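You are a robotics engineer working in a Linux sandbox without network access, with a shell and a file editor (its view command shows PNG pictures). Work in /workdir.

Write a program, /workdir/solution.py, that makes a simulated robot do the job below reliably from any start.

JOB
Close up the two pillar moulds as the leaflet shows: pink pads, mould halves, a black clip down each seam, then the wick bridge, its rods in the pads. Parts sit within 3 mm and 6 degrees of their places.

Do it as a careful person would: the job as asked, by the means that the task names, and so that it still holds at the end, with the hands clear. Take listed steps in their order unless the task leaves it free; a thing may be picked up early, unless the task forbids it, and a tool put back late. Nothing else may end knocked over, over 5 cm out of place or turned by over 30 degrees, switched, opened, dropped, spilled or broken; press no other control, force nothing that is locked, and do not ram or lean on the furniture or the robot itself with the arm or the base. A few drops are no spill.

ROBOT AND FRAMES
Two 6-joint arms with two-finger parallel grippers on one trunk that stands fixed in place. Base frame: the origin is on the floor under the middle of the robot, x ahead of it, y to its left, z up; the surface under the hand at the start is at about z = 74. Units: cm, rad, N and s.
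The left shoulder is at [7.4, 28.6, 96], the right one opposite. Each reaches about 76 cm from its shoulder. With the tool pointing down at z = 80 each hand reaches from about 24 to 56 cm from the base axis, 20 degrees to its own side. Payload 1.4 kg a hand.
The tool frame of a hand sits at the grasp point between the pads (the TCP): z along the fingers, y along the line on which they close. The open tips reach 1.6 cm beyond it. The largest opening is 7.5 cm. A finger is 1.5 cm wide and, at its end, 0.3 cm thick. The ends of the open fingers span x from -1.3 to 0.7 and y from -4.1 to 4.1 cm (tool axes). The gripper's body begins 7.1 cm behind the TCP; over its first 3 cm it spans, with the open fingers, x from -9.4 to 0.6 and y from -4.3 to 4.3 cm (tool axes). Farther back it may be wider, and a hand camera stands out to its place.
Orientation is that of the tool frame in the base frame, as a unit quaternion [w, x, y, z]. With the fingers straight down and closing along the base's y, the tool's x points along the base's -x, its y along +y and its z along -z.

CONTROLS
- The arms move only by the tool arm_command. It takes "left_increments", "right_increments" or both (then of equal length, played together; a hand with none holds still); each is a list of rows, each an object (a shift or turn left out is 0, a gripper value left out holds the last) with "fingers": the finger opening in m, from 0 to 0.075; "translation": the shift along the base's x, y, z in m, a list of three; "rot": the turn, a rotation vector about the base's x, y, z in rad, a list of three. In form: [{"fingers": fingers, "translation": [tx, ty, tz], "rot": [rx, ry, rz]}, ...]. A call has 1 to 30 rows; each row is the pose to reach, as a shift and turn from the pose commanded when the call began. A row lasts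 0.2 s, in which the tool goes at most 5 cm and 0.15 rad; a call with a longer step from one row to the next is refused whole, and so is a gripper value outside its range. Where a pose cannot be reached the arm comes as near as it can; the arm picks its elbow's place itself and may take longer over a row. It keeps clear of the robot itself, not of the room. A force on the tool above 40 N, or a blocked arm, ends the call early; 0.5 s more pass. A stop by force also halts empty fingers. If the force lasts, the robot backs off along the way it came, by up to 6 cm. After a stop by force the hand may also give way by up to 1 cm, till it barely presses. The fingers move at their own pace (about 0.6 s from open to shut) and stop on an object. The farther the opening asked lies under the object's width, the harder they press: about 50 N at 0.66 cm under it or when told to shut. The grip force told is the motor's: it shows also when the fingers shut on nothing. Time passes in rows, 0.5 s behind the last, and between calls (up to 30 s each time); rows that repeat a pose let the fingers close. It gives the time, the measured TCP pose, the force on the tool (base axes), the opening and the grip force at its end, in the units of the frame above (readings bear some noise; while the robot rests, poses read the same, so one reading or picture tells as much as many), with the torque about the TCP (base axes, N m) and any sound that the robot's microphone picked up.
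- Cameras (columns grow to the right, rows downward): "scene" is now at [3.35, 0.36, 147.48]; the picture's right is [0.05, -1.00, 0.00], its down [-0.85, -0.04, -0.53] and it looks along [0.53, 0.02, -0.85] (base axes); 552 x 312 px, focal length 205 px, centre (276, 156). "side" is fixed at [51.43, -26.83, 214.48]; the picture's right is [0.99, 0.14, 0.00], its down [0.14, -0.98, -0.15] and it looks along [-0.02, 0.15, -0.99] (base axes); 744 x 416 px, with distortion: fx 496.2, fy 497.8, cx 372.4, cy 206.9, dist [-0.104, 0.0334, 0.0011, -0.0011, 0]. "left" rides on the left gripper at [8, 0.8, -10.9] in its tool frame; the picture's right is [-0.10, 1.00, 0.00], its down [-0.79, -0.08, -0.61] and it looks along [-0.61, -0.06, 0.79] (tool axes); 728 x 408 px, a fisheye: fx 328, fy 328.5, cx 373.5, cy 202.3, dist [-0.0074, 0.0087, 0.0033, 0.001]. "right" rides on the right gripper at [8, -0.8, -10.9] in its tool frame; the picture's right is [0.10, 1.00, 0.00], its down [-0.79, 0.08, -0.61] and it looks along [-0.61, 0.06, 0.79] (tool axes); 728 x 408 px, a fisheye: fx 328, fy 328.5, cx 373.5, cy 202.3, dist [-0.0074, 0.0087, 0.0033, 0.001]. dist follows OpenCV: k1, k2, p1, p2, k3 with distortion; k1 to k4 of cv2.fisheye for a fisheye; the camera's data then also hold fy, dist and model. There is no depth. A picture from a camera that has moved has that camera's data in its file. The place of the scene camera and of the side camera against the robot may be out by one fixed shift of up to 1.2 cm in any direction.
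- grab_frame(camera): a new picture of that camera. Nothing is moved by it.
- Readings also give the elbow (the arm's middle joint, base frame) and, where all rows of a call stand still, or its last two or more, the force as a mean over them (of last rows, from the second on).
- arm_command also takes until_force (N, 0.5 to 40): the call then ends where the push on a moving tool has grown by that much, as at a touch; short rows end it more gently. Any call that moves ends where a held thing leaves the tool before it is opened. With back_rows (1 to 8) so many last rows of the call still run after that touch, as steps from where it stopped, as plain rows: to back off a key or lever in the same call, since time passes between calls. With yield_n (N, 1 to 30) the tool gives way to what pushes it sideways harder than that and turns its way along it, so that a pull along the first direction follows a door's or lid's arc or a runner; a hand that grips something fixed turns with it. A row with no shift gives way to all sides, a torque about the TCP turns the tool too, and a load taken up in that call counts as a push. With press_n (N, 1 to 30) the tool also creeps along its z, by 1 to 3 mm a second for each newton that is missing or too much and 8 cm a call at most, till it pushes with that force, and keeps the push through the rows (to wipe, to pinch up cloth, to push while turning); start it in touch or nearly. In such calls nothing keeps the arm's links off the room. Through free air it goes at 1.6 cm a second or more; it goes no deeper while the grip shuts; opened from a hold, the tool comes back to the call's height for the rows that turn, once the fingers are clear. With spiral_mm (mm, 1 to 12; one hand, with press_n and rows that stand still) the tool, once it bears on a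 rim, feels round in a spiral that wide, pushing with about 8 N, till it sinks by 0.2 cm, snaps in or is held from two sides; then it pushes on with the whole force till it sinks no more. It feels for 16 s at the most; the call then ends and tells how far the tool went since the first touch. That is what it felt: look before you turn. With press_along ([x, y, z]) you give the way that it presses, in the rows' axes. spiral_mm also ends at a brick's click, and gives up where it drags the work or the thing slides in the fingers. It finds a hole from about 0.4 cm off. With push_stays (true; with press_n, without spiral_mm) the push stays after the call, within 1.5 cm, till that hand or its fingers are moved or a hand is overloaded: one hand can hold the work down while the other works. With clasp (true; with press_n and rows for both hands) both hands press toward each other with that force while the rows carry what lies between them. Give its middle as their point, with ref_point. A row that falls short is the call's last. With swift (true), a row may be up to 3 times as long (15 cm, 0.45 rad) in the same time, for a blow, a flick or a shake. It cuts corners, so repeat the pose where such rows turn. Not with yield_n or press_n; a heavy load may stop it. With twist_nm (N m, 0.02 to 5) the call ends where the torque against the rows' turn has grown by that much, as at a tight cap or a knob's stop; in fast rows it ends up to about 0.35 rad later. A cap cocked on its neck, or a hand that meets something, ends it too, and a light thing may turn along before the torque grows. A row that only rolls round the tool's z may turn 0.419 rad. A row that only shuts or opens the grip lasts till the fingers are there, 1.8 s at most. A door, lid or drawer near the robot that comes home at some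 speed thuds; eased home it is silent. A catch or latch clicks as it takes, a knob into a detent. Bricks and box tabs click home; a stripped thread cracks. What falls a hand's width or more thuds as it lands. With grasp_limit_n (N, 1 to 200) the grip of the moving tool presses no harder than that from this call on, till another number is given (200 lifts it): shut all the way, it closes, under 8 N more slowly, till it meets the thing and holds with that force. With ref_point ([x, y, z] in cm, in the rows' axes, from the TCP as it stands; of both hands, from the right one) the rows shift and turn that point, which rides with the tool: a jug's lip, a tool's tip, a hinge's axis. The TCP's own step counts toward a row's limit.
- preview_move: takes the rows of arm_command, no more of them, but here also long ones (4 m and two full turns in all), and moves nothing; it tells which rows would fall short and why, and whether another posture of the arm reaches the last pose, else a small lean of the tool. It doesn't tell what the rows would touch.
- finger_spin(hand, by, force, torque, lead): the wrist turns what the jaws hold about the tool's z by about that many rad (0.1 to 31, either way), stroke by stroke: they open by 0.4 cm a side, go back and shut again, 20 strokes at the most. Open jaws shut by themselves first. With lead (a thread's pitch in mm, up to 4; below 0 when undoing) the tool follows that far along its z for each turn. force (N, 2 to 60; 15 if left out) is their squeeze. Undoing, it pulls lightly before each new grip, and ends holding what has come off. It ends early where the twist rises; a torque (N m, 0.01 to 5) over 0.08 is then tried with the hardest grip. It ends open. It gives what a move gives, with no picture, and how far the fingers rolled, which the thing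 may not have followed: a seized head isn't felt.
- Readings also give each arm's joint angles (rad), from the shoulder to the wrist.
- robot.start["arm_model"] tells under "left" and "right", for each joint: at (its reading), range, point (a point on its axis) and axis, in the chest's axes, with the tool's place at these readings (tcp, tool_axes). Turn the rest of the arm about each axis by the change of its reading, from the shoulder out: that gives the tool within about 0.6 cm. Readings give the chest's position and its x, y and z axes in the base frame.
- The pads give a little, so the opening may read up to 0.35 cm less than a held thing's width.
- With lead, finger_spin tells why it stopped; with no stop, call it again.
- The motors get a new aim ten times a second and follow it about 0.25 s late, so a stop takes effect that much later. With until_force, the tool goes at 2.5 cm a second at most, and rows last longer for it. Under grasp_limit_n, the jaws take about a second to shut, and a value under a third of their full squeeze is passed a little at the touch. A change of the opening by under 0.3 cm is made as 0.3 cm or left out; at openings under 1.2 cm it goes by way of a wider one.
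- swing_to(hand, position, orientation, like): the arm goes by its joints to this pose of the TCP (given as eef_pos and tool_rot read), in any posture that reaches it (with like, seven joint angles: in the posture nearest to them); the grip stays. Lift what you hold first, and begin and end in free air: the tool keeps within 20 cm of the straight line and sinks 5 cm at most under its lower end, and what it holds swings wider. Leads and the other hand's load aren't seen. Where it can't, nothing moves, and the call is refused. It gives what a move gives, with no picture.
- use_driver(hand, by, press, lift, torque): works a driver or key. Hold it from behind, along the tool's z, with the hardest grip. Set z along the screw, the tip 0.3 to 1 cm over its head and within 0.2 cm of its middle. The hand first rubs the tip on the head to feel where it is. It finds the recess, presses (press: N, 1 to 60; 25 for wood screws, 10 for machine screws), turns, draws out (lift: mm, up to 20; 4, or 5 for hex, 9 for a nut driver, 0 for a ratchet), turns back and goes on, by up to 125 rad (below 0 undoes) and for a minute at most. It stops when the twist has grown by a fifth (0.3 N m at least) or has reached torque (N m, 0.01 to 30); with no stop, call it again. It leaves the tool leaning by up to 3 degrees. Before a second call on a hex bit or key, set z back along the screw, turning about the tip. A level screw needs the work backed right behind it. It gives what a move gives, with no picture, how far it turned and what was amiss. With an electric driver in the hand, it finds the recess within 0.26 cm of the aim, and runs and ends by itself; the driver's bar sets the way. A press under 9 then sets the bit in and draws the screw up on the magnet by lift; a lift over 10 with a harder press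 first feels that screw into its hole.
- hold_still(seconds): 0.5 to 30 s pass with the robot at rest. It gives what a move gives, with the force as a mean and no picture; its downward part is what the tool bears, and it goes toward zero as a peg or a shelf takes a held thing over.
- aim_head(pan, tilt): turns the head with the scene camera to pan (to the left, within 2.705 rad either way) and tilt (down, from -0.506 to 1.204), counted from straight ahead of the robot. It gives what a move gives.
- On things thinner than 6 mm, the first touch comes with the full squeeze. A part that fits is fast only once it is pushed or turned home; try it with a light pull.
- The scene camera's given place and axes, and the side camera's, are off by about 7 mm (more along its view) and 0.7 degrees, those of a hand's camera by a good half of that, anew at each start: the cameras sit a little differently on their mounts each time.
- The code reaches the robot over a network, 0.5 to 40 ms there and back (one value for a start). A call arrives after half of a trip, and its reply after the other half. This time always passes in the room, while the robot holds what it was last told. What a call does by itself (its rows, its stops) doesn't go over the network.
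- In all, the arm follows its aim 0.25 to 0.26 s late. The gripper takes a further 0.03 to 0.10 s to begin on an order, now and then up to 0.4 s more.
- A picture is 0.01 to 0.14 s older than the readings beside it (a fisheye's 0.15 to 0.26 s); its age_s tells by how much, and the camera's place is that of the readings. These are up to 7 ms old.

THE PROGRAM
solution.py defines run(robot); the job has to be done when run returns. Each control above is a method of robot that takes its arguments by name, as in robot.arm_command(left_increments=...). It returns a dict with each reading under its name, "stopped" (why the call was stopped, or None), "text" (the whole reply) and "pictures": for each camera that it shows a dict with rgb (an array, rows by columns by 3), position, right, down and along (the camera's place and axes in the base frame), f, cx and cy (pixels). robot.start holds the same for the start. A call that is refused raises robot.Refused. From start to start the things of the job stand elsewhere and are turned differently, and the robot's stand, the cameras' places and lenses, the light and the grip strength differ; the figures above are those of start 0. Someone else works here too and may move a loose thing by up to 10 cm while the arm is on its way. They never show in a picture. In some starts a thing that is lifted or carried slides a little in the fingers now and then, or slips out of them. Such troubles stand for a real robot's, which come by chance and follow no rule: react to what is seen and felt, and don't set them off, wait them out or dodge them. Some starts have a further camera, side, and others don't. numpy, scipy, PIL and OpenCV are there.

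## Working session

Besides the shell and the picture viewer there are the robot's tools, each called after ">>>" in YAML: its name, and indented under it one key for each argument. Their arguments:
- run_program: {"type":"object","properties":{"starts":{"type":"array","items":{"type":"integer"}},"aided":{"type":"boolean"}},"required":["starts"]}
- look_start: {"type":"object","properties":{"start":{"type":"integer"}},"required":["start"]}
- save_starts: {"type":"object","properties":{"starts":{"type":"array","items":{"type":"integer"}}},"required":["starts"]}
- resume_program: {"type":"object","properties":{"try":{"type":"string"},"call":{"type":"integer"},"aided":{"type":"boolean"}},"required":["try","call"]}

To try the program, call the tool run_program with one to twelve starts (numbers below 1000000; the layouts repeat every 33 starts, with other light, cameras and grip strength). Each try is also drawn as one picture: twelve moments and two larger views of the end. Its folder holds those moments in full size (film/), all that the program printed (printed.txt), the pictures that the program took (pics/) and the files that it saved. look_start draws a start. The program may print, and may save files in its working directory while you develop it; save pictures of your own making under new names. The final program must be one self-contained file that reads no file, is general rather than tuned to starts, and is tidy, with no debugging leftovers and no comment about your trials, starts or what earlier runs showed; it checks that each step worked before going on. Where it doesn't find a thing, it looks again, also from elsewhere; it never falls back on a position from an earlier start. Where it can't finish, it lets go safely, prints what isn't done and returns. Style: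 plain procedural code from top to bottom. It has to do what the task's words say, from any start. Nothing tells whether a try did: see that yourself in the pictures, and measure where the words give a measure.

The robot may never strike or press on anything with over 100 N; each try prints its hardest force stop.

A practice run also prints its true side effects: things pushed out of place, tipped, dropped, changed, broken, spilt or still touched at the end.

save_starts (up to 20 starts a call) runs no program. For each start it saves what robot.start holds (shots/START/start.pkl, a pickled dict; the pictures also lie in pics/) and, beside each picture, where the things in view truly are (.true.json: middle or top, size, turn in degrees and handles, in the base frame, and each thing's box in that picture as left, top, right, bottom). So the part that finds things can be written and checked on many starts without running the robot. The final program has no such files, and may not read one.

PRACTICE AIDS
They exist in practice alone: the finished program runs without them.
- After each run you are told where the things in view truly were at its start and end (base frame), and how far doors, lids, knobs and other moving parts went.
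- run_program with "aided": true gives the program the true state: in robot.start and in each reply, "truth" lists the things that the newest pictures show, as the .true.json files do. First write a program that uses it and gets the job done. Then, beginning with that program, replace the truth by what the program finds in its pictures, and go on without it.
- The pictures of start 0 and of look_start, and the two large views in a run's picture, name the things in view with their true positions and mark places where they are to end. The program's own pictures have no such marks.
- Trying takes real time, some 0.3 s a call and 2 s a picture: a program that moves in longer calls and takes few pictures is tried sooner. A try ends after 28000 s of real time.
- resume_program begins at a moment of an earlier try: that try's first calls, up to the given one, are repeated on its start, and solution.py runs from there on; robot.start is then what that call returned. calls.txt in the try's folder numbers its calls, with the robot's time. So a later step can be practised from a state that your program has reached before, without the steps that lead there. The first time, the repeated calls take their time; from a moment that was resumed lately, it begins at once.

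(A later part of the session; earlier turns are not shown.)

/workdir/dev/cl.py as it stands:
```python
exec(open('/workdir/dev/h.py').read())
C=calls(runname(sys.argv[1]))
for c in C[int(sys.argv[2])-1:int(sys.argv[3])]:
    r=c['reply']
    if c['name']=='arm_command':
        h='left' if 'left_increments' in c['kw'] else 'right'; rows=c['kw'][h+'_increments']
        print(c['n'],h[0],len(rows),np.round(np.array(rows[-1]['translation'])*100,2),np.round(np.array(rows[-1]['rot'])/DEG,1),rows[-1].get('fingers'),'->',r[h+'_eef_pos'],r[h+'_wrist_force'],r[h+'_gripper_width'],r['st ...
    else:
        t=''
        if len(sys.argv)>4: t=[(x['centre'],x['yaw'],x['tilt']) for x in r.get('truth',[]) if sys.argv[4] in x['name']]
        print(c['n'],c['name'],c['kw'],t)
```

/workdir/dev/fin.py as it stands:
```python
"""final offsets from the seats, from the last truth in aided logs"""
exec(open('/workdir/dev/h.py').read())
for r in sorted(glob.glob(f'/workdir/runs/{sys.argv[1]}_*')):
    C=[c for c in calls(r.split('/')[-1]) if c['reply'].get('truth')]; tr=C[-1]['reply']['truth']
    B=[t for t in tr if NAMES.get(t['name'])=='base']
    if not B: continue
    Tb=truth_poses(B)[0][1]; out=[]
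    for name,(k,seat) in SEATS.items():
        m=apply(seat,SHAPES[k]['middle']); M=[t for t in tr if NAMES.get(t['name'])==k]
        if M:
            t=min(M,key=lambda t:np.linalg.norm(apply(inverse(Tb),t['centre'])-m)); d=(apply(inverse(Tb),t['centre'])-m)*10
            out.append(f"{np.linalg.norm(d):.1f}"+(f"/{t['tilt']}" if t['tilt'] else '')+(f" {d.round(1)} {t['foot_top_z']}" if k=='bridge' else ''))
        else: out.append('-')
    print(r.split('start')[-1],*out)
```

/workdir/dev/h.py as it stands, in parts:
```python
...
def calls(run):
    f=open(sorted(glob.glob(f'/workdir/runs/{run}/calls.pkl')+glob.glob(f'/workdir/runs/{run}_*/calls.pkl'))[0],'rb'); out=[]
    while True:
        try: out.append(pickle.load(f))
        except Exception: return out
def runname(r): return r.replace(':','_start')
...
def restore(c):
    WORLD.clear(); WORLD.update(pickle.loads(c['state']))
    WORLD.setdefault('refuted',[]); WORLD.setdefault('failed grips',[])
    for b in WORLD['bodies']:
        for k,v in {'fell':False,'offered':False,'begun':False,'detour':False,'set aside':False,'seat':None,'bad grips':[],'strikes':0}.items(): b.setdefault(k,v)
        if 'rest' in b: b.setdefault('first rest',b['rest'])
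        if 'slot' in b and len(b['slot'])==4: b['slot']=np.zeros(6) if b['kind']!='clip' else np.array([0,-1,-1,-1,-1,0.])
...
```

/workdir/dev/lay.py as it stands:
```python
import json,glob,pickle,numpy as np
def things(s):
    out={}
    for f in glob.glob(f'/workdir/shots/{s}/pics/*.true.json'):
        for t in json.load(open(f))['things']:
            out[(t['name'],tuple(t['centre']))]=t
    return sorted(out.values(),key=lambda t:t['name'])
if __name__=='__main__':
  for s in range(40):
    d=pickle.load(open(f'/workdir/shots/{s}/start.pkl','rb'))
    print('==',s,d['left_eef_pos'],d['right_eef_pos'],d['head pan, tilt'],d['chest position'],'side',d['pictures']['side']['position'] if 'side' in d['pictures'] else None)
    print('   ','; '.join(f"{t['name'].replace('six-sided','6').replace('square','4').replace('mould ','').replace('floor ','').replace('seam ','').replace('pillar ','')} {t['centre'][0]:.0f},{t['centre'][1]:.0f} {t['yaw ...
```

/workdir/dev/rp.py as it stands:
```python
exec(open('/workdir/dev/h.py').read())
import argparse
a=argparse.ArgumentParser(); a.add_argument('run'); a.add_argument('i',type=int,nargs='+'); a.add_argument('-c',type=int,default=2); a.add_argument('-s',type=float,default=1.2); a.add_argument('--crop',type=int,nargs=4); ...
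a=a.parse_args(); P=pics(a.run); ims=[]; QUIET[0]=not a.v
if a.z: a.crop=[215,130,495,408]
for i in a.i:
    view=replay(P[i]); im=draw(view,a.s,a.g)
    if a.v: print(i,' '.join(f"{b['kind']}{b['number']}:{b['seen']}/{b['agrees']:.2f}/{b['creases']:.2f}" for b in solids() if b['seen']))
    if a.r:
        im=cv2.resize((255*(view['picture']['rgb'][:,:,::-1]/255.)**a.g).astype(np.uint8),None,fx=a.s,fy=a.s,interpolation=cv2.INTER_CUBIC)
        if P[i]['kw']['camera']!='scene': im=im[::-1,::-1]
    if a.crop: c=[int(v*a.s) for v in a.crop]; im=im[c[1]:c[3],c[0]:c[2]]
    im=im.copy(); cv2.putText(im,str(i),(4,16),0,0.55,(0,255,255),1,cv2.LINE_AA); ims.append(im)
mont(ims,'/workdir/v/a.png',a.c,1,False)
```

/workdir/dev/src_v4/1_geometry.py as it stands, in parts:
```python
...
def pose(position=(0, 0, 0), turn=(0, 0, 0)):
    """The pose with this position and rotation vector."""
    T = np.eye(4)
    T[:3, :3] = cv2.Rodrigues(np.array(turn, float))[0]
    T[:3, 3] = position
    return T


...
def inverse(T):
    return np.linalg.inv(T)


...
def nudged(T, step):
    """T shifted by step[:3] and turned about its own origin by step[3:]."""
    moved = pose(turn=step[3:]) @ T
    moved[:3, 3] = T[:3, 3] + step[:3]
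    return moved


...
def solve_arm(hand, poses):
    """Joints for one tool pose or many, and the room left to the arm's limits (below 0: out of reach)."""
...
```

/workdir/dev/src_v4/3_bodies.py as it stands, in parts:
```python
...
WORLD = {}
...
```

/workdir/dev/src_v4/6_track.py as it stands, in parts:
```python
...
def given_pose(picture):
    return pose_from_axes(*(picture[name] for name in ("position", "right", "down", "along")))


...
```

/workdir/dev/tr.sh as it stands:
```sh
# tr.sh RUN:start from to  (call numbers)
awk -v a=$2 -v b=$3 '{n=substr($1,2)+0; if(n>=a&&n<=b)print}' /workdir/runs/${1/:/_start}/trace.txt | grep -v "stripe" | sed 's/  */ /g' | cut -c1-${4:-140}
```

```bash
cd /workdir; sh dev/tr.sh 012:15 270 420 130 | head -120; python dev/fin.py 012 2>&1 | grep -A3 "start15" | cut -c1-400
```

```text
[270 p113 t403] miss [-0. 0. 4.4] [-1.8 -1.4 -1.1] [-0.4 0.2 -0.2]
[272 p114 t406] miss [-0. 0. 4.4] [ 0. -0.2 -0.7] [-0.2 0. 0.1]
[274 p115 t408] pressed 0 [ 0. -0.1 30.1] [ 0.6 0.1 -0.5] [-0.4 0.7 0.8]
[276 p116 t411] pressed 0.0 [ 0.6 -0.7 12.8] [-0.6 0.5 0.5] [4.2 4.7 0.9]
[278 p117 t413] slid clip 0.55 0.72 24 [ 1.7 -0.3 -0.8 0.9 4.3 0.6]
[278 p117 t413] pressed 0.0 [ 1.3 -2. 0.2] [-3.6 -0.3 -0.7] [0.1 0.6 2.3]
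[282 p118 t418] seated clip [-0.5 1.3 0.3 0. -1.6 -0.5] 53 0.75
[282 p118 t418] JOB square mould's outer clip
[283 p118 t423] resync 6.495585970574984 0.19991709819056894
[284 p119 t423] nearby base 9 loose 299 0.03 338 0.0 [1.08 0.28]
[284 p119 t423] nearby block 10 loose 101 0.28 100 0.27 [0.09 0. ]
[284 p119 t423] nearby unread clip 19 loose 35 0.04 47 0.1 [1.26 0.4 ]
[284 p119 t423] forget unread clip 19
[284 p119 t423] search unread clip 0.27 [ 74.1 -11.3 74. ]
[284 p119 t423] SETBACK something has been moved
[284 p119 t423] JOB square mould's outer clip
[287 p120 t428] search unread clip 1.01 [ 28.3 -31. 74. ]
[288 p120 t430] resync 8.523066772434197 0.3552787029491859
[289 p121 t430] nearby base 9 loose 282 0.05 284 0.03 [0. 0.]
[289 p121 t430] nearby unread clip 19 loose 36 0.12 36 0.12 [0.39 0.3 ]
[289 p121 t430] forget unread clip 19
[289 p121 t430] search unread clip 0.5 [ 60.7 -70.3 75. ]
[289 p121 t430] SETBACK something has been moved
[289 p121 t430] JOB square mould's outer clip
[292 p122 t435] search unread clip 0.97 [ 28.3 -31. 74. ]
[293 p122 t438] resync 8.001215954948446 0.319827928813449
[294 p123 t438] nearby base 9 loose 305 0.02 322 0.03 [0.42 0.22]
[294 p123 t438] nearby unread clip 19 loose 36 0.01 35 0.12 [1.19 0.36]
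[294 p123 t438] forget unread clip 19
[294 p123 t438] search unread clip 0.43 [ 59.3 -65.9 74. ]
[294 p123 t438] SETBACK something has been moved
[294 p123 t438] JOB square mould's outer clip
[297 p124 t442] search unread clip 0.93 [ 28.3 -31. 74. ]
[298 p124 t446] resync 7.574623673317139 0.3152722938117889
[299 p125 t446] nearby base 9 loose 294 0.01 287 0.0 [0.27 0.02]
[299 p125 t446] nearby unread clip 19 loose 36 0.03 36 0.13 [1.07 0.33]
[299 p125 t446] forget unread clip 19
[299 p125 t446] search unread clip 0.41 [ 58.6 -65.4 74. ]
[299 p125 t446] SETBACK something has been moved
[299 p125 t446] JOB square mould's outer clip
[302 p126 t450] search unread clip 0.95 [ 28.3 -31. 74. ]
[303 p126 t453] resync 7.295881063479971 0.29513999573135746
[304 p127 t453] nearby base 9 loose 294 0.0 325 0.02 [0.19 0.18]
[304 p127 t453] nearby unread clip 19 loose 33 0.06 48 0.06 [0.71 0.04]
[304 p127 t453] forget unread clip 19
[304 p127 t453] search unread clip 0.42 [ 73.5 -27.2 74. ]
[304 p127 t453] SETBACK something has been moved
[304 p127 t453] JOB square mould's outer clip
[307 p128 t457] search unread clip 0.92 [ 28.3 -31. 74. ]
[307 p128 t457] unseated rear square half
[307 p128 t457] unseated six-sided mould's inner clip
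[307 p128 t457] unseated square mould's inner clip
[307 p128 t457] unseated six-sided mould's outer clip
[309 p129 t460] search half4 0.98 [ 32.8 -12.5 75.6]
[309 p129 t460] search unread clip 1.01 [38.2 6.3 75. ]
[309 p129 t460] search unread clip 0.69 [38. 6.3 75. ]
[311 p130 t464] search unread clip 0.97 [38.3 6.9 75. ]
[311 p130 t464] search unread clip 0.67 [34. -3.7 80.6]
[312 p130 t468] resync 7.927815108196312 0.31255209306849413
[313 p131 t468] nearby base 9 loose 310 0.01 295 0.01 [0.3 0.02]
[313 p131 t468] nearby half4 16 loose 72 0.1 47 0.04 [1.06 0.33]
[313 p131 t468] nearby unread clip 19 loose 36 0.04 38 0.1 [1.35 0.31]
[313 p131 t468] forget unread clip 19
[313 p131 t468] search unread clip 0.37 [ 78. -28.3 75. ]
[313 p131 t468] SETBACK something has been moved
[313 p131 t468] JOB rear square half
[316 p132 t472] search unread clip 0.99 [ 28.3 -31. 74. ]
[316 p132 t472] search unread clip 0.73 [38. 6.7 75. ]
[318 p133 t476] search unread clip 0.67 [34.1 -3.6 80.6]
[320 p134 t479] search unread clip 1.02 [38.2 6.9 75. ]
[320 p134 t479] JOB six-sided mould's inner clip
[322 p135 t485] nearby unread clip 17 loose 23 0.15 0 0.71 [1.39 0.16]
[322 p135 t485] forget unread clip 17
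[322 p135 t485] search unread clip 0.62 [ 37.9 -14.3 75. ]
[322 p135 t485] squared 18 [np.float64(0.21), np.float64(0.37), np.float64(0.11), np.float64(0.03)]
[322 p135 t485] plan unread clip loose left tilt 0 extra 0.0 cost 7.09 direct 1005.57 pick 4.49 seat 1.08 [41. 16.]
[322 p135 t485] set aside unread clip [38. 6.]
[322 p135 t485] JOB six-sided mould's inner clip
[325 p136 t492] search unread clip 1.0 [38.2 6.6 75. ]
[327 p137 t498] plan unread clip loose left tilt 0 extra 0.0 cost 7.13 direct 1005.98 pick 4.72 seat 0.91 [38. 16.]
[327 p137 t498] set aside unread clip [38. 7.]
[327 p137 t498] set aside unread clip [38. 6.]
[327 p137 t498] JOB six-sided mould's inner clip
[330 p138 t508] plan unread clip loose left tilt 0 extra 0.0 cost 6.83 direct 1006.25 pick 4.39 seat 0.93 [35. 16.]
[337 p139 t520] SETBACK the hand meets something
[337 p139 t520] JOB six-sided mould's inner clip
[339 p140 t524] plan unread clip loose left tilt -12 extra 0.0 cost 6.98 direct 1006.29 pick 4.42 seat 0.99 [35. 16.]
[346 p141 t536] SETBACK the hand meets something
[346 p141 t536] JOB six-sided mould's inner clip
[348 p142 t539] plan unread clip loose left tilt 36 extra 0.0 cost 5.6 direct 1006.31 pick 2.56 seat 1.01 [35. 16.]
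[355 p143 t554] SETBACK the hand meets something
[355 p143 t554] JOB six-sided mould's inner clip
[357 p144 t559] plan unread clip loose left tilt -24 extra 0.0 cost 7.24 direct 1006.16 pick 4.51 seat 0.93 [38. 19.]
[364 p145 t571] SETBACK the hand meets something
[364 p145 t571] JOB six-sided mould's inner clip
[366 p146 t574] plan unread clip loose left tilt 0 extra 0.0 cost 7.74 direct 1006.23 pick 4.6 seat 0.97 [38. 16.]
[370 p148 t581] miss [-0. -0. 5.6] [ 0.3 -1.2 -0. ] [0.3 0.2 0.5]
[372 p149 t584] miss [-0. -0. 2.6] [ 1.5 -1.9 2.1] [-0.4 -0.8 0.4]
[375 p149 t589] SETBACK the part is not as it seemed
[375 p149 t589] JOB six-sided mould's inner clip
[378 p150 t594] search unread clip 0.97 [38.1 6.7 75. ]
[380 p151 t600] plan unread clip loose left tilt 8 extra 0.0 cost 7.55 direct 1006.03 pick 4.69 seat 0.73 [38. 16.]
[383 p152 t610] nearby unread clip 20 loose 12 0.25 9 0.98 [1.01 0.12]
[383 p152 t610] forget unread clip 20
[383 p152 t610] search unread clip 0.65 [ 35.9 -11.6 76. ]
[385 p153 t614] search unread clip 0.51 [ 34.3 -14.4 76. ]
[385 p153 t614] miss [-0. 0. 5.6] [-1.6 0.2 0.8] [-0.3 -0.3 0.2]
[387 p154 t617] search unread clip 0.39 [39.5 2.4 76. ]
[387 p154 t617] miss [-0. 0. 2.6] [0.7 0.1 0.4] [0.2 0. 0.2]
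[390 p154 t622] SETBACK the part is not as it seemed
[390 p154 t622] JOB six-sided mould's inner clip
[393 p155 t626] search unread clip 0.93 [38. 6.7 75. ]
[393 p155 t626] search unread clip 0.66 [32.3 4.7 75. ]
[395 p156 t630] search unread clip 0.68 [36.3 -8.5 75. ]
[397 p157 t632] search unread clip 0.92 [38.4 7. 75. ]
[399 p158 t638] plan unread clip loose left tilt -12 extra 0.0 cost 7.89 direct 1010.36 pick 4.62 seat 1.03 [38. 16.]
[403 p160 t645] miss [ 0. -0. 2.6] [-0.9 -0.1 0.6] [0.2 0.2 0.5]
[405 p161 t648] miss [ 0. -0. 0.] [ 0.4 -0.3 -1.4] [ 0.1 0.2 -0.1]
[406 p161 t649] closed 0.0
[409 p161 t654] SETBACK the fingers missed the part
```

```bash
cd /workdir/dev; cat > t_lag.py <<'E'
exec(open('/workdir/dev/h.py').read())
C=calls(runname(sys.argv[1]))
for n in map(int,sys.argv[2:]):
    c=C[n-1]; h='left' if 'left_increments' in c['kw'] else 'right'; rows=c['kw'][h+'_increments']
    prev=[x for x in C[:n-1] if h+'_eef_pos' in x['reply']][-1]['reply']
    T0=pose(prev[h+'_eef_pos'],Rotation.from_quat(np.roll(prev[h+'_tool_rot'],-1)).as_rotvec())
    print(n,h,'from',prev[h+'_joint angles'],prev['clock'])
    for r in rows:
        T=nudged(T0,np.r_[np.array(r['translation'])*100,r['rot']]); q,room=solve_arm(h,T); print('  ',T[:3,3].round(1),q.round(2),round(room,2))
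    r=c['reply']; print('end',r[h+'_eef_pos'],r[h+'_joint angles'],r[h+'_wrist_force'],r[h+'_torque'],r['clock']); print(r['text'][:300])
    nxt=[x for x in C[n:] if h+'_eef_pos' in x['reply']][0]; print('next',nxt['n'],nxt['name'],nxt['reply'][h+'_joint angles'])
E
python t_lag.py 012:15 283 288
```

```text
283 right from [0.918, 0.88, 0.0, 0.956, 1.185, 1.494, -0.569] 418.1
   [35.3  6.2 88.9] [ 0.91  0.89  0.9   1.25 -0.08 -0.57] 0.13
   [35.9  4.3 90.5] [ 0.88  0.81  0.97  1.24 -0.08 -0.56] 0.16
   [36.7  1.4 92.9] [ 0.82  0.71  1.05  1.25 -0.08 -0.55] 0.2
   [36.9 -1.8 95.1] [ 0.76  0.6   1.15  1.25 -0.08 -0.53] 0.25
   [36.8 -5.1 97. ] [ 0.7   0.49  1.24  1.25 -0.08 -0.52] 0.26
   [36.4 -8.4 98.9] [ 0.64  0.38  1.33  1.26 -0.09 -0.51] 0.25
   [ 35.4 -11.8 100.4] [ 0.57  0.25  1.43  1.26 -0.09 -0.49] 0.25
   [ 33.9 -15.1 101.5] [ 0.51  0.13  1.53  1.27 -0.09 -0.48] 0.24
   [ 32.1 -18.4 102.4] [ 0.43 -0.    1.64  1.27 -0.09 -0.46] 0.24
   [ 29.8 -21.4 102.8] [ 0.36 -0.14  1.75  1.28 -0.1  -0.45] 0.23
   [ 27.1 -24.2 102.7] [ 0.28 -0.28  1.86  1.29 -0.1  -0.43] 0.22
   [ 24.1 -26.5 102.1] [ 0.2  -0.43  1.99  1.29 -0.1  -0.41] 0.22
   [ 21.  -28.3 100.8] [ 0.11 -0.59  2.12  1.3  -0.11 -0.39] 0.21
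   [ 17.9 -29.6  98.8] [ 0.02 -0.76  2.26  1.31 -0.11 -0.37] 0.2
   [ 15.2 -30.4  96.3] [-0.08 -0.93  2.4   1.31 -0.11 -0.35] 0.2
   [ 13.  -30.8  93.2] [-0.19 -1.11  2.54  1.32 -0.12 -0.34] 0.19
   [ 12.  -30.9  90.8] [-0.25 -1.23  2.64  1.33 -0.12 -0.32] 0.19
   [ 11.5 -30.9  89.7] [-0.3  -1.29  2.69  1.33 -0.13 -0.32] 0.18
   [ 11.5 -30.9  89.7] [-0.3  -1.29  2.69  1.33 -0.13 -0.32] 0.18
end [14.55, -30.41, 95.95] [-0.089, -0.991, 0.0, 2.423, 1.323, 1.468, -0.319] [0.2, -2.2, 3.5] [0.02, 0.05, 0.04] 422.7
clock: 422.7
left_eef_pos: [22.02, 46.6, 101.28]
left_tool_rot: [0.136, -0.383, 0.912, 0.057]
left_wrist_force: [0.2, -0.8, -0.1]
left_torque: [0.0, 0.01, 0.0]
left_gripper_width: 1.41
left_grip_force: 0.0
left_joint angles: [-0.803, -0.255, 0.0, 1.906, 1.194, 1.569, -0.007]
left_elbow: [2.81, 26.71
next 285 arm_command [-0.799, -0.257, 0.0, 1.913, 1.199, 1.569, -0.003]
288 right from [-0.799, -0.257, 0.0, 1.913, 1.199, 1.569, -0.003] 427.7
   [ 21.4 -45.2 101. ] [-0.78 -0.3   1.95  1.2  -0.01 -0.02] 0.31
   [ 20.5 -43.  100.6] [-0.74 -0.4   2.03  1.21 -0.02 -0.05] 0.3
   [ 18.9 -39.9  99.8] [-0.67 -0.54  2.14  1.23 -0.04 -0.1 ] 0.28
   [ 17.2 -37.2  98.5] [-0.6  -0.69  2.25  1.25 -0.06 -0.15] 0.26
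   [ 15.5 -35.   96.8] [-0.53 -0.83  2.36  1.27 -0.08 -0.2 ] 0.24
   [ 13.8 -33.2  94.7] [-0.45 -0.98  2.47  1.29 -0.09 -0.24] 0.22
   [ 12.4 -31.9  92.3] [-0.37 -1.12  2.58  1.31 -0.11 -0.29] 0.2
   [ 11.7 -31.2  90.6] [-0.31 -1.22  2.65  1.33 -0.12 -0.31] 0.18
   [ 11.3 -30.9  89.7] [-0.28 -1.27  2.69  1.33 -0.12 -0.32] 0.18
   [ 11.3 -30.9  89.7] [-0.28 -1.27  2.69  1.33 -0.12 -0.32] 0.18
end [15.25, -35.0, 96.46] [-0.532, -0.86, 0.0, 2.379, 1.267, 1.491, -0.22] [-0.2, -1.6, 0.5] [-0.03, -0.04, 0.0] 430.2
clock: 430.2
left_eef_pos: [22.02, 46.59, 101.28]
left_tool_rot: [0.136, -0.383, 0.912, 0.057]
left_wrist_force: [0.6, 0.0, -0.2]
left_torque: [-0.01, 0.0, 0.04]
left_gripper_width: 1.41
left_grip_force: 0.2
left_joint angles: [-0.803, -0.255, 0.0, 1.906, 1.194, 1.569, -0.007]
left_elbow: [2.81, 26.
next 290 arm_command [-0.798, -0.257, 0.0, 1.911, 1.206, 1.559, -0.014]
```

```bash
cd /workdir/dev; export OMP_NUM_THREADS=1; python cl.py 012:15 282 309 "mould base" | cut -c1-200; python - <<'E'
exec(open('/workdir/dev/h.py').read())
C=calls('012_start15')
for n in (284,289):
    c=C[n-1]; p=c['reply']['pictures']['right']; restore(c); print(p['age_s'], (given_pose(p)@inverse(WORLD['eyes']['right']['mount']))[:3,3])
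E
python rp.py 012:15 119 121 126 128 -c 2 -s 1.1 >/dev/null
```

```text
282 grab_frame {'camera': 'right'} [([33.5, -5.5, 75.2], -97.0, 0)]
283 r 19 [-23.8  -37.43   1.91] [ 11.9 -13.6 -81.8] 0.075 -> [14.55, -30.41, 95.95] [0.2, -2.2, 3.5] 7.5 None
284 grab_frame {'camera': 'right'} [([33.5, -5.5, 75.2], -97.0, 0)]
285 r 11 [  7.52 -16.13   5.39] [  3.4   5.8 -60. ] None -> [21.91, -46.35, 101.13] [-1.1, 0.7, -1.6] 7.5 None
286 aim_head {'pan': 0.0, 'tilt': 1.0} [([33.5, -5.5, 75.2], -97.0, 0)]
287 grab_frame {'camera': 'scene'} [([33.5, -5.5, 75.2], -97.0, 0)]
288 r 10 [-10.57  15.46 -11.46] [-3.4 -6.3 48.9] 0.075 -> [15.25, -35.0, 96.46] [-0.2, -1.6, 0.5] 7.5 None
289 grab_frame {'camera': 'right'} [([33.5, -5.5, 75.2], -97.0, 0)]
290 r 7 [  6.82 -11.54   4.88] [  2.4   3.5 -28.7] None -> [21.95, -46.08, 101.14] [-0.8, 1.3, -1.0] 7.5 None
291 aim_head {'pan': 0.0, 'tilt': 1.0} [([33.5, -5.5, 75.2], -97.0, 0)]
292 grab_frame {'camera': 'scene'} [([33.5, -5.5, 75.2], -97.0, 0)]
293 r 10 [-10.66  15.42 -11.47] [-3.9 -6.3 49.3] 0.075 -> [14.92, -34.33, 96.3] [-0.2, -1.8, 2.4] 7.5 None
294 grab_frame {'camera': 'right'} [([33.5, -5.5, 75.2], -97.0, 0)]
295 r 8 [  7.15 -12.21   5.04] [  1.8   3.4 -31.4] None -> [21.83, -46.17, 101.07] [-1.2, 1.5, -2.2] 7.5 None
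296 aim_head {'pan': 0.0, 'tilt': 1.0} [([33.5, -5.5, 75.2], -97.0, 0)]
297 grab_frame {'camera': 'scene'} [([33.5, -5.5, 75.2], -97.0, 0)]
298 r 10 [-10.97  15.38 -11.46] [-4.  -6.3 49.4] 0.075 -> [14.33, -34.33, 95.95] [0.5, -1.9, 3.2] 7.5 None
299 grab_frame {'camera': 'right'} [([33.5, -5.5, 75.2], -97.0, 0)]
300 r 8 [  7.74 -12.21   5.39] [  2.1   3.5 -31.7] None -> [21.92, -46.11, 100.98] [-1.0, 1.1, -1.5] 7.5 None
301 aim_head {'pan': 0.0, 'tilt': 1.0} [([33.5, -5.5, 75.2], -97.0, 0)]
302 grab_frame {'camera': 'scene'} [([33.5, -5.5, 75.2], -97.0, 0)]
303 r 10 [-10.97  15.4  -11.44] [-4.  -6.4 49.4] 0.075 -> [14.16, -34.12, 95.81] [0.1, -2.0, 2.0] 7.5 None
304 grab_frame {'camera': 'right'} [([33.5, -5.5, 75.2], -97.0, 0)]
305 r 8 [  7.91 -12.42   5.53] [  2.2   3.9 -32.7] None -> [22.04, -46.22, 101.14] [-1.2, 0.8, -1.2] 7.5 None
306 aim_head {'pan': 0.0, 'tilt': 1.0} [([33.5, -5.5, 75.2], -97.0, 0)]
307 grab_frame {'camera': 'scene'} [([33.5, -5.5, 75.2], -97.0, 0)]
308 aim_head {'pan': 0.45, 'tilt': 1.0} [([33.5, -5.5, 75.2], -97.0, 0)]
309 grab_frame {'camera': 'scene'} [([33.5, -5.5, 75.2], -97.0, 0)]
0.247 [ 14.54 -30.44  95.92]
0.242 [ 15.22 -35.05  96.45]
```

View /workdir/v/a.png

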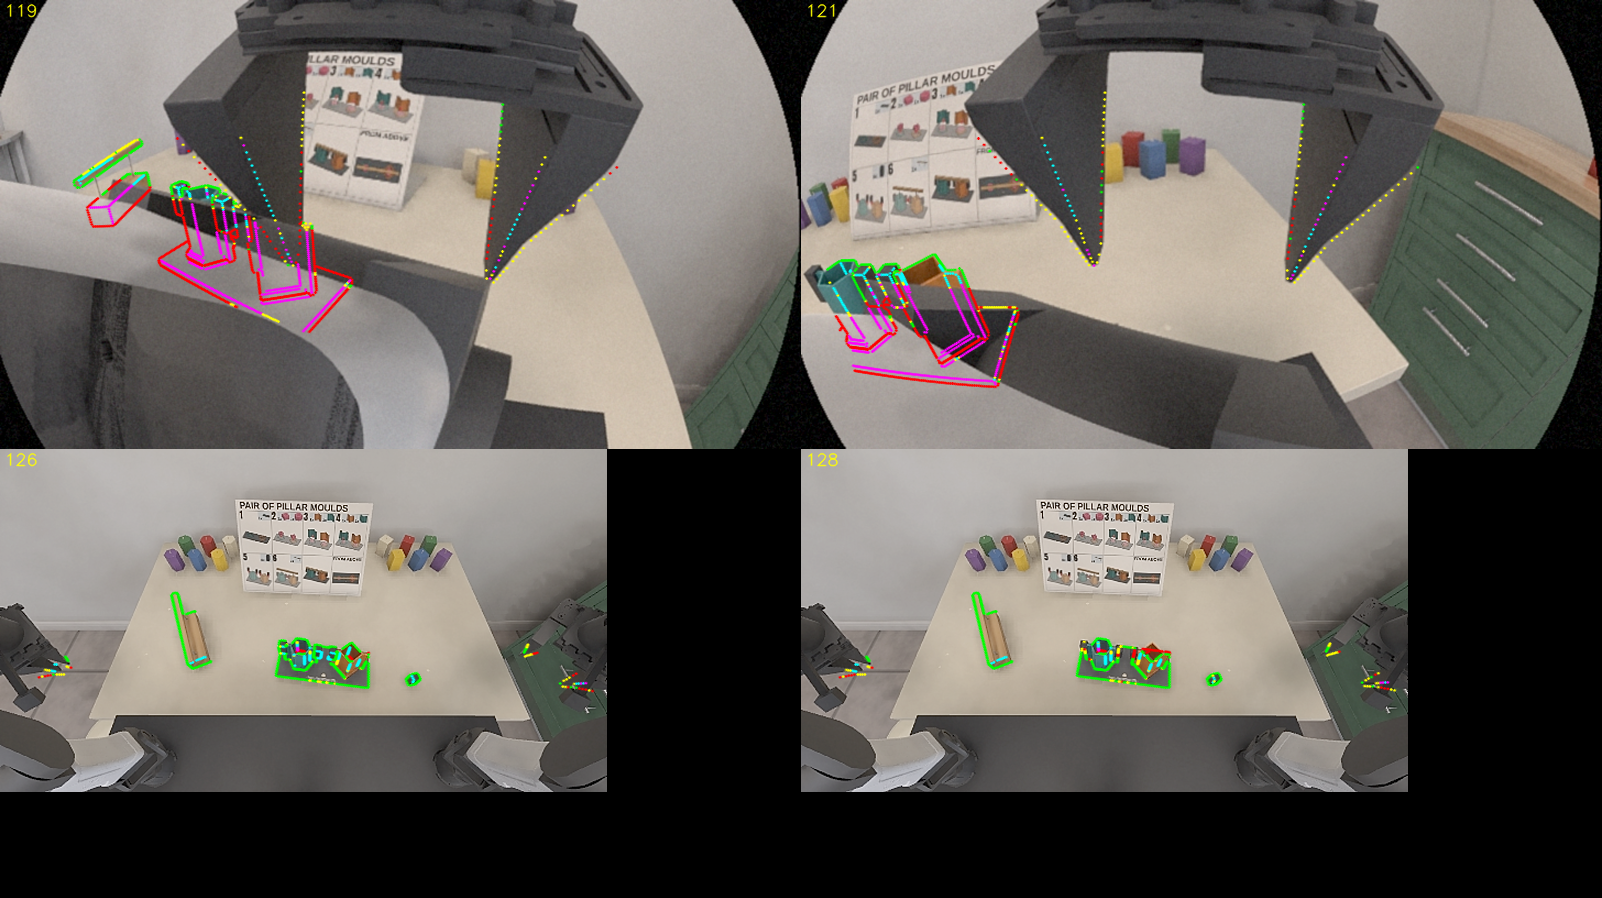

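```bash
cd /workdir; n=$(grep -n "JOB wick" runs/012_start17/trace.txt | head -1 | cut -d: -f1); tail -n +$n runs/012_start17/trace.txt | grep -v stripe | sed 's/  */ /g' | cut -c1-150 | head -50; tail -22 runs/012_start17/trace.txt | sed 's/  */ /g' | cut -c1-150
```

```text
[351 p147 t517] JOB wick bridge
[351 p147 t517] plan bridge stored left tilt 12 extra 0.3 cost 1.43 direct 1.43 pick 0.0 seat 0.99 None
[356 p149 t528] miss [-0. 0. 2.6] [-2.9 -1.1 -0.8] [-0.2 0.4 0.3]
[358 p150 t530] miss [-0. 0. 2.6] [0.2 0.3 1. ] [-0. 0.3 -0.1]
[360 p151 t533] miss [-0. 0. 0.] [-1.1 0.5 -2.8] [ 0.4 -0.5 -0. ]
[362 p152 t535] miss [-0. 0. 0.] [ 0.4 -0.4 1.2] [-0.1 -0.1 0.1]
[363 p152 t536] closed 1.51
[364 p152 t539] REPLY stopped in row 8 (left hand): the held thing left the tool; the commanded pose is now the measured one stopped in row 8 (left ha
[364 p152 t539] SETBACK stopped in row 8 (left hand): the held thing left the tool; the commanded pose is now the measured one
[364 p152 t539] JOB wick bridge
[364 p152 t539] SETBACK the part slipped out of the fingers
[364 p152 t539] JOB wick bridge
[367 p153 t543] search bridge 0.82 [51.9 44.2 77.8]
[367 p153 t543] plan bridge loose left tilt 16 extra 0.3 cost 1.43 direct 1.43 pick 0.0 seat 1.04 None
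[369 p154 t546] nearby bridge 21 loose 117 0.26 113 0.74 [2.31 0.21]
[372 p154 t550] SETBACK something has been moved
[372 p154 t550] JOB wick bridge
[372 p154 t550] plan bridge loose left tilt 16 extra 0.3 cost 1.47 direct 1.47 pick 0.0 seat 0.99 None
[376 p156 t554] miss [-0.1 0.1 2.6] [4.6 0.6 3.8] [-0.6 1.9 0.2]
[378 p157 t557] miss [-0.1 0.1 2.6] [-0.1 -0.4 0. ] [-0.2 -0.7 -0.1]
[380 p158 t560] miss [-0. 0. 0.] [ 2.3 0.5 -0.4] [-0.4 0.8 -0.1]
[382 p159 t562] miss [-0. 0. 0.] [-0.5 0.8 -0.5] [0.4 0.2 0.2]
[383 p159 t564] closed 0.0
[386 p159 t568] SETBACK the fingers missed the part
[386 p159 t568] JOB wick bridge
[386 p159 t568] plan bridge loose left tilt 24 extra 0.2 cost 2.11 direct 2.11 pick 0.0 seat 0.99 None
[390 p161 t572] miss [-0.1 0.1 2.6] [-1.5 -2.8 -8. ] [-0.2 0.3 -0.1]
[392 p162 t574] miss [-0.1 0.1 2.6] [-0.2 -0.7 1.6] [ 0.3 -0.2 0.1]
[394 p163 t577] miss [-0. 0. 0.] [-2.2 -1.3 -2.5] [-0.1 -0.2 0.2]
[396 p164 t579] miss [-0. 0. 0.] [-0.4 0.3 0.4] [ 0.2 -0.4 0.1]
[397 p164 t581] closed 0.0
[400 p164 t585] SETBACK the fingers missed the part
[400 p164 t585] JOB wick bridge
[400 p164 t585] plan bridge loose left tilt 28 extra 0.0 cost 1.89 direct 1.89 pick 0.0 seat 0.99 None
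[404 p166 t590] miss [-0.1 0.1 2.6] [ 1.7 -4.6 -1.1] [-0.1 0.1 0. ]
[406 p167 t592] miss [-0.1 0.1 2.6] [-1.3 -0.6 -0.3] [-0. 0.2 -0.2]
[408 p168 t594] miss [-0. 0. 0.] [-1.3 -0.8 0.5] [ 0.5 -0.4 0.1]
[410 p169 t597] miss [-0. 0. 0.] [-0.4 0.6 0.6] [0. 0.1 0.1]
[411 p169 t598] closed 0.0
[414 p169 t603] SETBACK the fingers missed the part
[414 p169 t603] JOB wick bridge
[414 p169 t603] plan bridge loose left tilt 12 extra 0.4 cost 2.09 direct 2.09 pick 0.0 seat 0.99 None
[418 p171 t607] miss [-0. 0.1 2.6] [ 2. 2.1 -5.1] [0.5 0.3 0.4]
[420 p172 t610] miss [-0. 0. 0.] [-1.1 -0.3 -2.1] [0. 0.6 0.3]
[421 p172 t611] closed 0.0
[424 p172 t615] SETBACK the fingers missed the part
[424 p172 t615] JOB wick bridge
[424 p172 t615] plan bridge loose left tilt 24 extra 0.4 cost 2.76 direct 2.76 pick 0.0 seat 0.99 None
[428 p174 t621] miss [-0.1 0.1 2.6] [ 1.7 0.3 -4.5] [-0.2 0.5 -0.2]
[430 p175 t624] miss [-0. 0. 0.] [-0.6 0.5 -1. ] [ 0.5 0.3 -0. ]
[498 p197 t713] plan bridge loose left tilt 32 extra 0.3 cost 2.41 direct 2.41 pick 0.0 seat 0.99 None
[502 p199 t718] miss [-0.1 0. 2.6] [-0.3 -0.9 -4.8] [ 0.1 -0.2 0.2]
[504 p200 t720] miss [-0. 0. 0.] [ 0.4 0.9 -0.2] [0.1 0.4 0.3]
[505 p200 t722] closed 0.0
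[508 p200 t726] SETBACK the fingers missed the part
[508 p200 t726] JOB wick bridge
[508 p200 t726] plan bridge loose left tilt 20 extra 0.4 cost 2.47 direct 2.47 pick 0.0 seat 0.99 None
[512 p202 t730] miss [-0. 0. 2.6] [-2.2 -1.1 -3.8] [ 0.6 0.2 -0.1]
[514 p203 t733] miss [-0. 0. 0.] [-1.3 1. -0.7] [-0.7 -0.1 -0.1]
[516 p204 t735] miss [-0. 0. 0.] [0.1 1.3 1.5] [-0.2 -0.3 -0. ]
[517 p204 t737] closed 0.0
[520 p204 t741] SETBACK the fingers missed the part
[520 p204 t741] JOB wick bridge
[520 p204 t741] plan bridge loose left tilt 36 extra 0.0 cost 2.45 direct 2.45 pick 0.0 seat 0.99 None
[524 p206 t746] miss [-0.1 0. 2.6] [-4.5 -6.6 -3.7] [-0.6 -0.2 -0.7]
[526 p207 t748] miss [-0.1 0. 2.6] [0.1 1.4 0.8] [ 0. 0.3 -0. ]
[528 p208 t751] miss [-0. 0. 0.] [-0.2 -0.1 -0.7] [-0.3 -0.9 -0.3]
[529 p208 t752] closed 1.48
[531 p209 t754] slid bridge 0.71 0.91 78 [-1.5 2.6 10.6 -1.5 -3.9 0.1]
[535 p210 t761] SETBACK the hand meets something
[537 p211 t764] 
[537 p211 t764] END cpu 75.16768309199999
```

```bash
cd /workdir/dev; export OMP_NUM_THREADS=1; python cl.py 012:17 360 384 "wick" | cut -c1-200; python cl.py 012:17 526 540 "wick" | cut -c1-200;  python rp.py 012:17 152 153 154 159 -c 2 -s 1.1 -v | cut -c1-250
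```

```text
360 grab_frame {'camera': 'left'} [([51.7, 44.9, 79.7], 28.0, 2)]
361 l 9 [-0.11  0.05 -0.28] [ 0.4 -0.5 -0. ] None -> [46.48, 41.94, 85.02] [0.0, 0.3, 1.0] 3.62 None
362 grab_frame {'camera': 'left'} [([51.7, 44.9, 79.7], 28.0, 2)]
363 l 3 [0. 0. 0.] [0. 0. 0.] 0.0 -> [46.44, 41.93, 84.92] [-2.8, -1.0, -0.1] 1.51 None
364 l 8 [0. 0. 4.] [0. 0. 0.] None -> [46.4, 41.77, 88.28] [-0.2, 0.5, -0.8] 0.0 stopped in row 8 (left hand): the held thing left the tool; the commanded pose is now the measured one
365 l 11 [-24.33   4.77  13.06] [ 6.6 -5.8 18.5] None -> [22.21, 46.76, 101.44] [0.8, 1.3, 0.7] 0.0 None
366 aim_head {'pan': 0.0, 'tilt': 1.0} [([51.6, 44.9, 79.7], 28.0, 3)]
367 grab_frame {'camera': 'scene'} [([51.6, 44.9, 79.7], 28.0, 3)]
368 l 10 [25.09 -5.01 -7.31] [ -4.2   2.5 -18.7] 0.0358 -> [46.83, 41.45, 94.21] [-2.1, -1.0, -0.5] 3.6 None
369 grab_frame {'camera': 'left'} [([51.6, 44.9, 79.7], 28.0, 3)]
370 l 3 [-0.29 -0.09  0.15] [-0.1  0.  -0.2] None -> [46.87, 41.48, 94.21] [-0.2, -0.6, 0.4] 3.6 None
371 l 3 [0. 0. 0.] [0. 0. 0.] 0.0358 -> [46.87, 41.48, 94.22] [0.8, 0.2, 0.5] 3.6 None
372 l 7 [-0.07  0.03  3.5 ] [0. 0. 0.] None -> [46.76, 41.44, 97.73] [-1.0, -0.5, -1.9] 3.6 None
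373 l 5 [-0.2   0.83 -3.29] [-6.8  9.   0.1] 0.0358 -> [46.56, 42.17, 94.58] [-2.9, -1.6, -1.1] 3.6 None
374 grab_frame {'camera': 'left'} [([51.6, 44.9, 79.7], 28.0, 3)]
375 l 9 [ 0.2   0.35 -3.13] [0.5 0.7 0.2] None -> [46.8, 42.56, 91.57] [-0.3, 1.0, 0.9] 3.6 None
376 grab_frame {'camera': 'left'} [([51.6, 44.9, 79.7], 28.0, 3)]
377 l 9 [0.46 0.06 0.38] [-0.6  1.9  0.2] None -> [47.21, 42.71, 91.93] [-0.9, 1.0, -0.4] 3.6 None
378 grab_frame {'camera': 'left'} [([51.6, 44.9, 79.7], 28.0, 3)]
379 l 9 [ 0.07 -0.14 -2.6 ] [-0.2 -0.7 -0.1] None -> [47.3, 42.62, 89.38] [0.7, 0.3, 1.1] 3.6 None
380 grab_frame {'camera': 'left'} [([51.6, 44.9, 79.7], 28.0, 3)]
381 l 9 [ 0.23  0.05 -0.04] [-0.4  0.8 -0.1] None -> [47.61, 42.65, 89.33] [0.2, -0.1, 0.8] 3.6 None
382 grab_frame {'camera': 'left'} [([51.6, 44.9, 79.7], 28.0, 3)]
383 l 3 [0. 0. 0.] [0. 0. 0.] 0.0 -> [47.6, 42.66, 89.31] [-1.9, 0.4, -0.2] 0.0 None
384 l 3 [0.04 0.03 0.32] [ 0.  -0.4  0.1] None -> [47.61, 42.65, 89.33] [-2.6, -0.9, -1.6] 0.0 None
526 grab_frame {'camera': 'left'} [([51.7, 44.7, 79.7], 28.0, 0)]
527 l 9 [ 0.09  0.13 -2.52] [ 0.   0.3 -0. ] None -> [51.69, 44.59, 85.75] [0.0, 0.1, 0.2] 3.6 None
528 grab_frame {'camera': 'left'} [([51.7, 44.7, 79.7], 28.0, 0)]
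529 l 3 [0. 0. 0.] [0. 0. 0.] 0.0 -> [51.7, 44.62, 85.7] [-0.4, 0.9, 1.0] 1.48 None
530 l 8 [0. 0. 4.] [0. 0. 0.] None -> [51.71, 44.56, 88.83] [0.0, -0.1, -1.8] 1.48 None
531 grab_frame {'camera': 'left'} [([51.6, 44.8, 82.8], 28.0, 1)]
532 l 9 [0.03 0.08 1.18] [-3.8  2.2 -1.1] None -> [51.65, 44.53, 90.73] [1.3, 0.2, -0.4] 1.46 None
533 grab_frame {'camera': 'left'} [([51.4, 44.3, 84.7], 27.0, 5)]
534 l 10 [ 0.08  0.14 -3.36] [-0.2  0.2  0.1] None -> [52.52, 44.88, 89.26] [-1.8, -0.6, 4.0] 1.46 None
535 l 5 [0.65 0.11 2.05] [ 0.4 -2.6 -0.4] None -> [52.7, 44.95, 89.27] [-0.1, -1.1, -0.4] 1.46 None
536 l 14 [-30.45   1.66  12.08] [-2.7 10.  20.8] None -> [22.3, 46.47, 101.34] [1.3, 0.6, 0.7] 1.46 None
537 grab_frame {'camera': 'scene'} [([21.0, 46.5, 95.1], 47.0, 11)]
152 fingers4:91/0.77/0.15 fingers7:75/0.77/0.27 block10:147/0.97/0.63 bridge21:78/0.96/0.60
search bridge 0.82 [51.9 44.2 77.8]
153 fingers4:91/0.77/0.15 fingers7:75/0.77/0.27 base9:202/0.88/0.00 block10:35/0.88/0.61 pad611:6/0.00/0.00 half613:13/0.97/0.10 half414:20/0.97/0.26 half615:23/0.89/0.10 half416:18/0.99/0.27 clip17:15/0.99/0.25 clip18:10/0.89/0.00 clip19:3/0.98/0.42
nearby bridge 21 loose 117 0.26 113 0.74 [2.31 0.21]
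154 fingers4:96/0.79/0.14 fingers7:75/0.77/0.27 block10:136/0.97/0.00 bridge21:110/0.77/0.00
159 fingers4:93/0.80/0.19 fingers7:75/0.77/0.27 block10:129/0.97/0.32 bridge21:101/0.61/0.22
```

View /workdir/v/a.png

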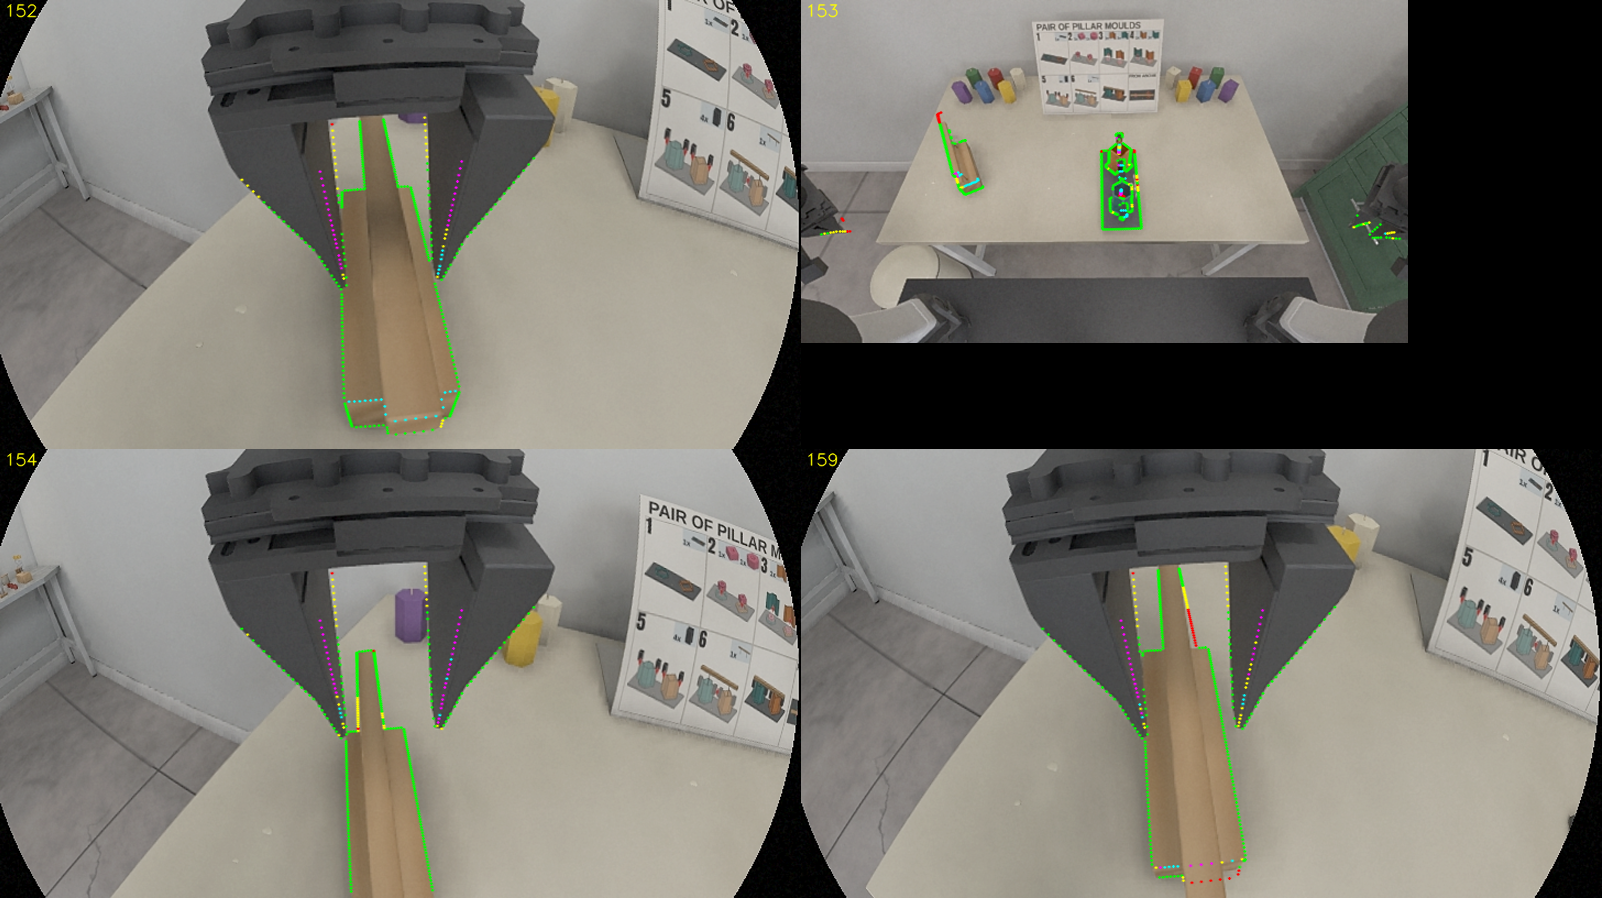

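```bash
cd /workdir/dev; export OMP_NUM_THREADS=1; sh tr.sh 012:16 84 122 130; python cl.py 012:16 98 108 "square mould half" | cut -c1-200; python t_lag.py 012:16 102 | grep -v "^left\|^clock" | tail -6;  python rp.py 012:16 42 43 -c 2 -s 1.1 >/dev/null
```

```text
[85 p34 t133] pressed 0 [-0.4 0.3 0.3] [ 0.2 -0.5 0.4] [ 0.4 -0.1 1.2]
[89 p35 t137] seated half6 [-0.3 -0.1 0.4 -0.6 -0.3 0.1] 89 0.91
[89 p35 t137] JOB rear square half
[89 p35 t137] plan half4 loose left tilt 4 extra 0.0 cost 0.01 direct 0.01 pick 0.0 seat 0.0 None
[93 p37 t146] miss [ 0. -0. 2.6] [-0.9 -0.7 4.2] [0.5 0.2 0.9]
[95 p38 t148] miss [ 0. -0. 0.] [-0. 0.2 0.2] [ 0. -0.3 0.2]
[96 p38 t150] closed 0.22
[98 p39 t152] JOB rear square half
[98 p39 t152] plan half4 held left tilt 0 extra 0.0 cost 0.04 direct 0.04 pick 0.0 seat 0.0 None
[102 p40 t160] SETBACK the hand meets something
[102 p40 t160] JOB rear square half
[102 p40 t160] plan half4 held left tilt 0 extra 0.0 cost 0.08 direct 0.08 pick 0.0 seat 0.0 None
[104 p41 t162] nearby base 9 loose 236 0.09 288 0.08 [0.87 0.03]
[104 p41 t162] nearby half4 16 loose 142 0.17 154 0.18 [2.28 0.33]
[104 p41 t162] nearby clip 17 loose 56 0.0 54 0.0 [0. 0.]
[104 p41 t162] forget clip 17
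[104 p41 t162] nearby unread clip 18 loose 55 0.32 41 0.42 [1.94 0.13]
[104 p41 t162] nearby unread clip 19 loose 17 0.0 56 0.14 [2.79 0.07]
[104 p41 t162] forget unread clip 19
[104 p41 t162] nearby unread clip 20 loose 56 0.0 40 0.26 [2.19 0.05]
[104 p41 t162] search unread clip 0.59 [ 62.8 -19.5 74. ]
[106 p41 t168] SETBACK the hand meets something
[106 p41 t168] JOB rear square half
[109 p42 t172] search unread clip 1.0 [55.4 6. 74. ]
[109 p42 t172] search unread clip 0.97 [49.6 -6.1 74. ]
[109 p42 t172] plan half4 held left tilt 0 extra 0.0 cost 0.08 direct 0.08 pick 0.0 seat 0.0 None
[113 p44 t180] miss [0.7 0.2 2.6] [18.1 -7.3 5.1] [-0.4 -3.1 -0. ]
[115 p45 t183] miss [0.7 0.2 2.6] [-1.8 0.5 7.3] [0.1 0.1 0.2]
[117 p46 t186] miss [0.1 0. 1.2] [-4.4 1.3 -1.2] [ 0.3 0.7 -0. ]
[119 p47 t189] miss [0.1 0. 1.2] [1.8 0.1 0.5] [-0. -0.4 -0.1]
[121 p48 t192] miss [0.1 0. 1.2] [ 0.1 -0.6 -0.9] [ 0.1 0. -0.1]
98 grab_frame {'camera': 'left'} [([30.8, 24.5, 82.2], -124.0, 0), ([41.9, -25.9, 78.5], -44.0, 0)]
99 l 14 [20.02 -6.08  2.21] [-0.1  0.1 50.7] None -> [51.02, 20.76, 88.87] [7.2, -1.0, 1.5] 0.22 None
100 grab_frame {'camera': 'left'} [([54.8, 17.8, 87.9], -75.0, 10), ([41.9, -25.9, 78.5], -44.0, 0)]
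101 l 11 [-2.81  0.22 -5.37] [4.7 8.  0.6] None -> [49.37, 20.78, 86.42] [-0.8, 1.4, 10.3] 0.22 None
102 l 6 [ 0.74 -0.19  3.14] [-1.4 -3.6  0. ] None -> [49.4, 20.88, 86.54] [10.0, -1.8, 0.7] 0.22 None
103 l 7 [-0.42  0.88 -0.62] [ 1.3  2.5 -0.3] None -> [48.99, 21.53, 86.67] [1.8, -0.7, 3.4] 0.22 None
104 grab_frame {'camera': 'left'} [([49.2, 19.6, 82.1], -73.0, 4), ([41.9, -25.9, 78.5], -44.0, 0)]
105 l 9 [-0.87 -0.43 -2.64] [ 0.4  1.6 -0.1] None -> [48.57, 21.43, 86.49] [0.4, 1.6, 10.8] 0.22 None
106 l 6 [0.49 0.2  3.33] [-0.8 -3.   0.1] None -> [48.63, 21.47, 86.54] [3.8, -0.9, 1.3] 0.22 None
107 l 16 [-26.5   25.11  14.85] [  8.2 -21.4  70.9] None -> [22.01, 46.57, 101.13] [0.9, 0.1, 0.9] 0.22 None
108 aim_head {'pan': 0.0, 'tilt': 1.0} [([23.6, 49.1, 98.4], -3.0, 18), ([41.9, -25.9, 78.5], -44.0, 0)]
   [49.7 20.7 88. ] [-0.21  1.04  0.67  1.47  0.07  0.23] 0.04
   [49.9 20.6 88.8] [-0.21  1.03  0.65  1.48  0.07  0.23] 0.03
   [50.1 20.6 89.3] [-0.21  1.03  0.64  1.48  0.07  0.24] 0.03
   [50.1 20.6 89.6] [-0.21  1.02  0.63  1.49  0.07  0.24] 0.02
end [49.4, 20.88, 86.54] [0.208, 1.051, 0.0, 0.714, 1.44, 1.508, -0.234] [10.0, -1.8, 0.7] [-0.03, 0.02, 0.02] 160.4
next 103 arm_command [0.201, 1.098, 0.0, 0.628, 1.522, 1.524, -0.244]
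```

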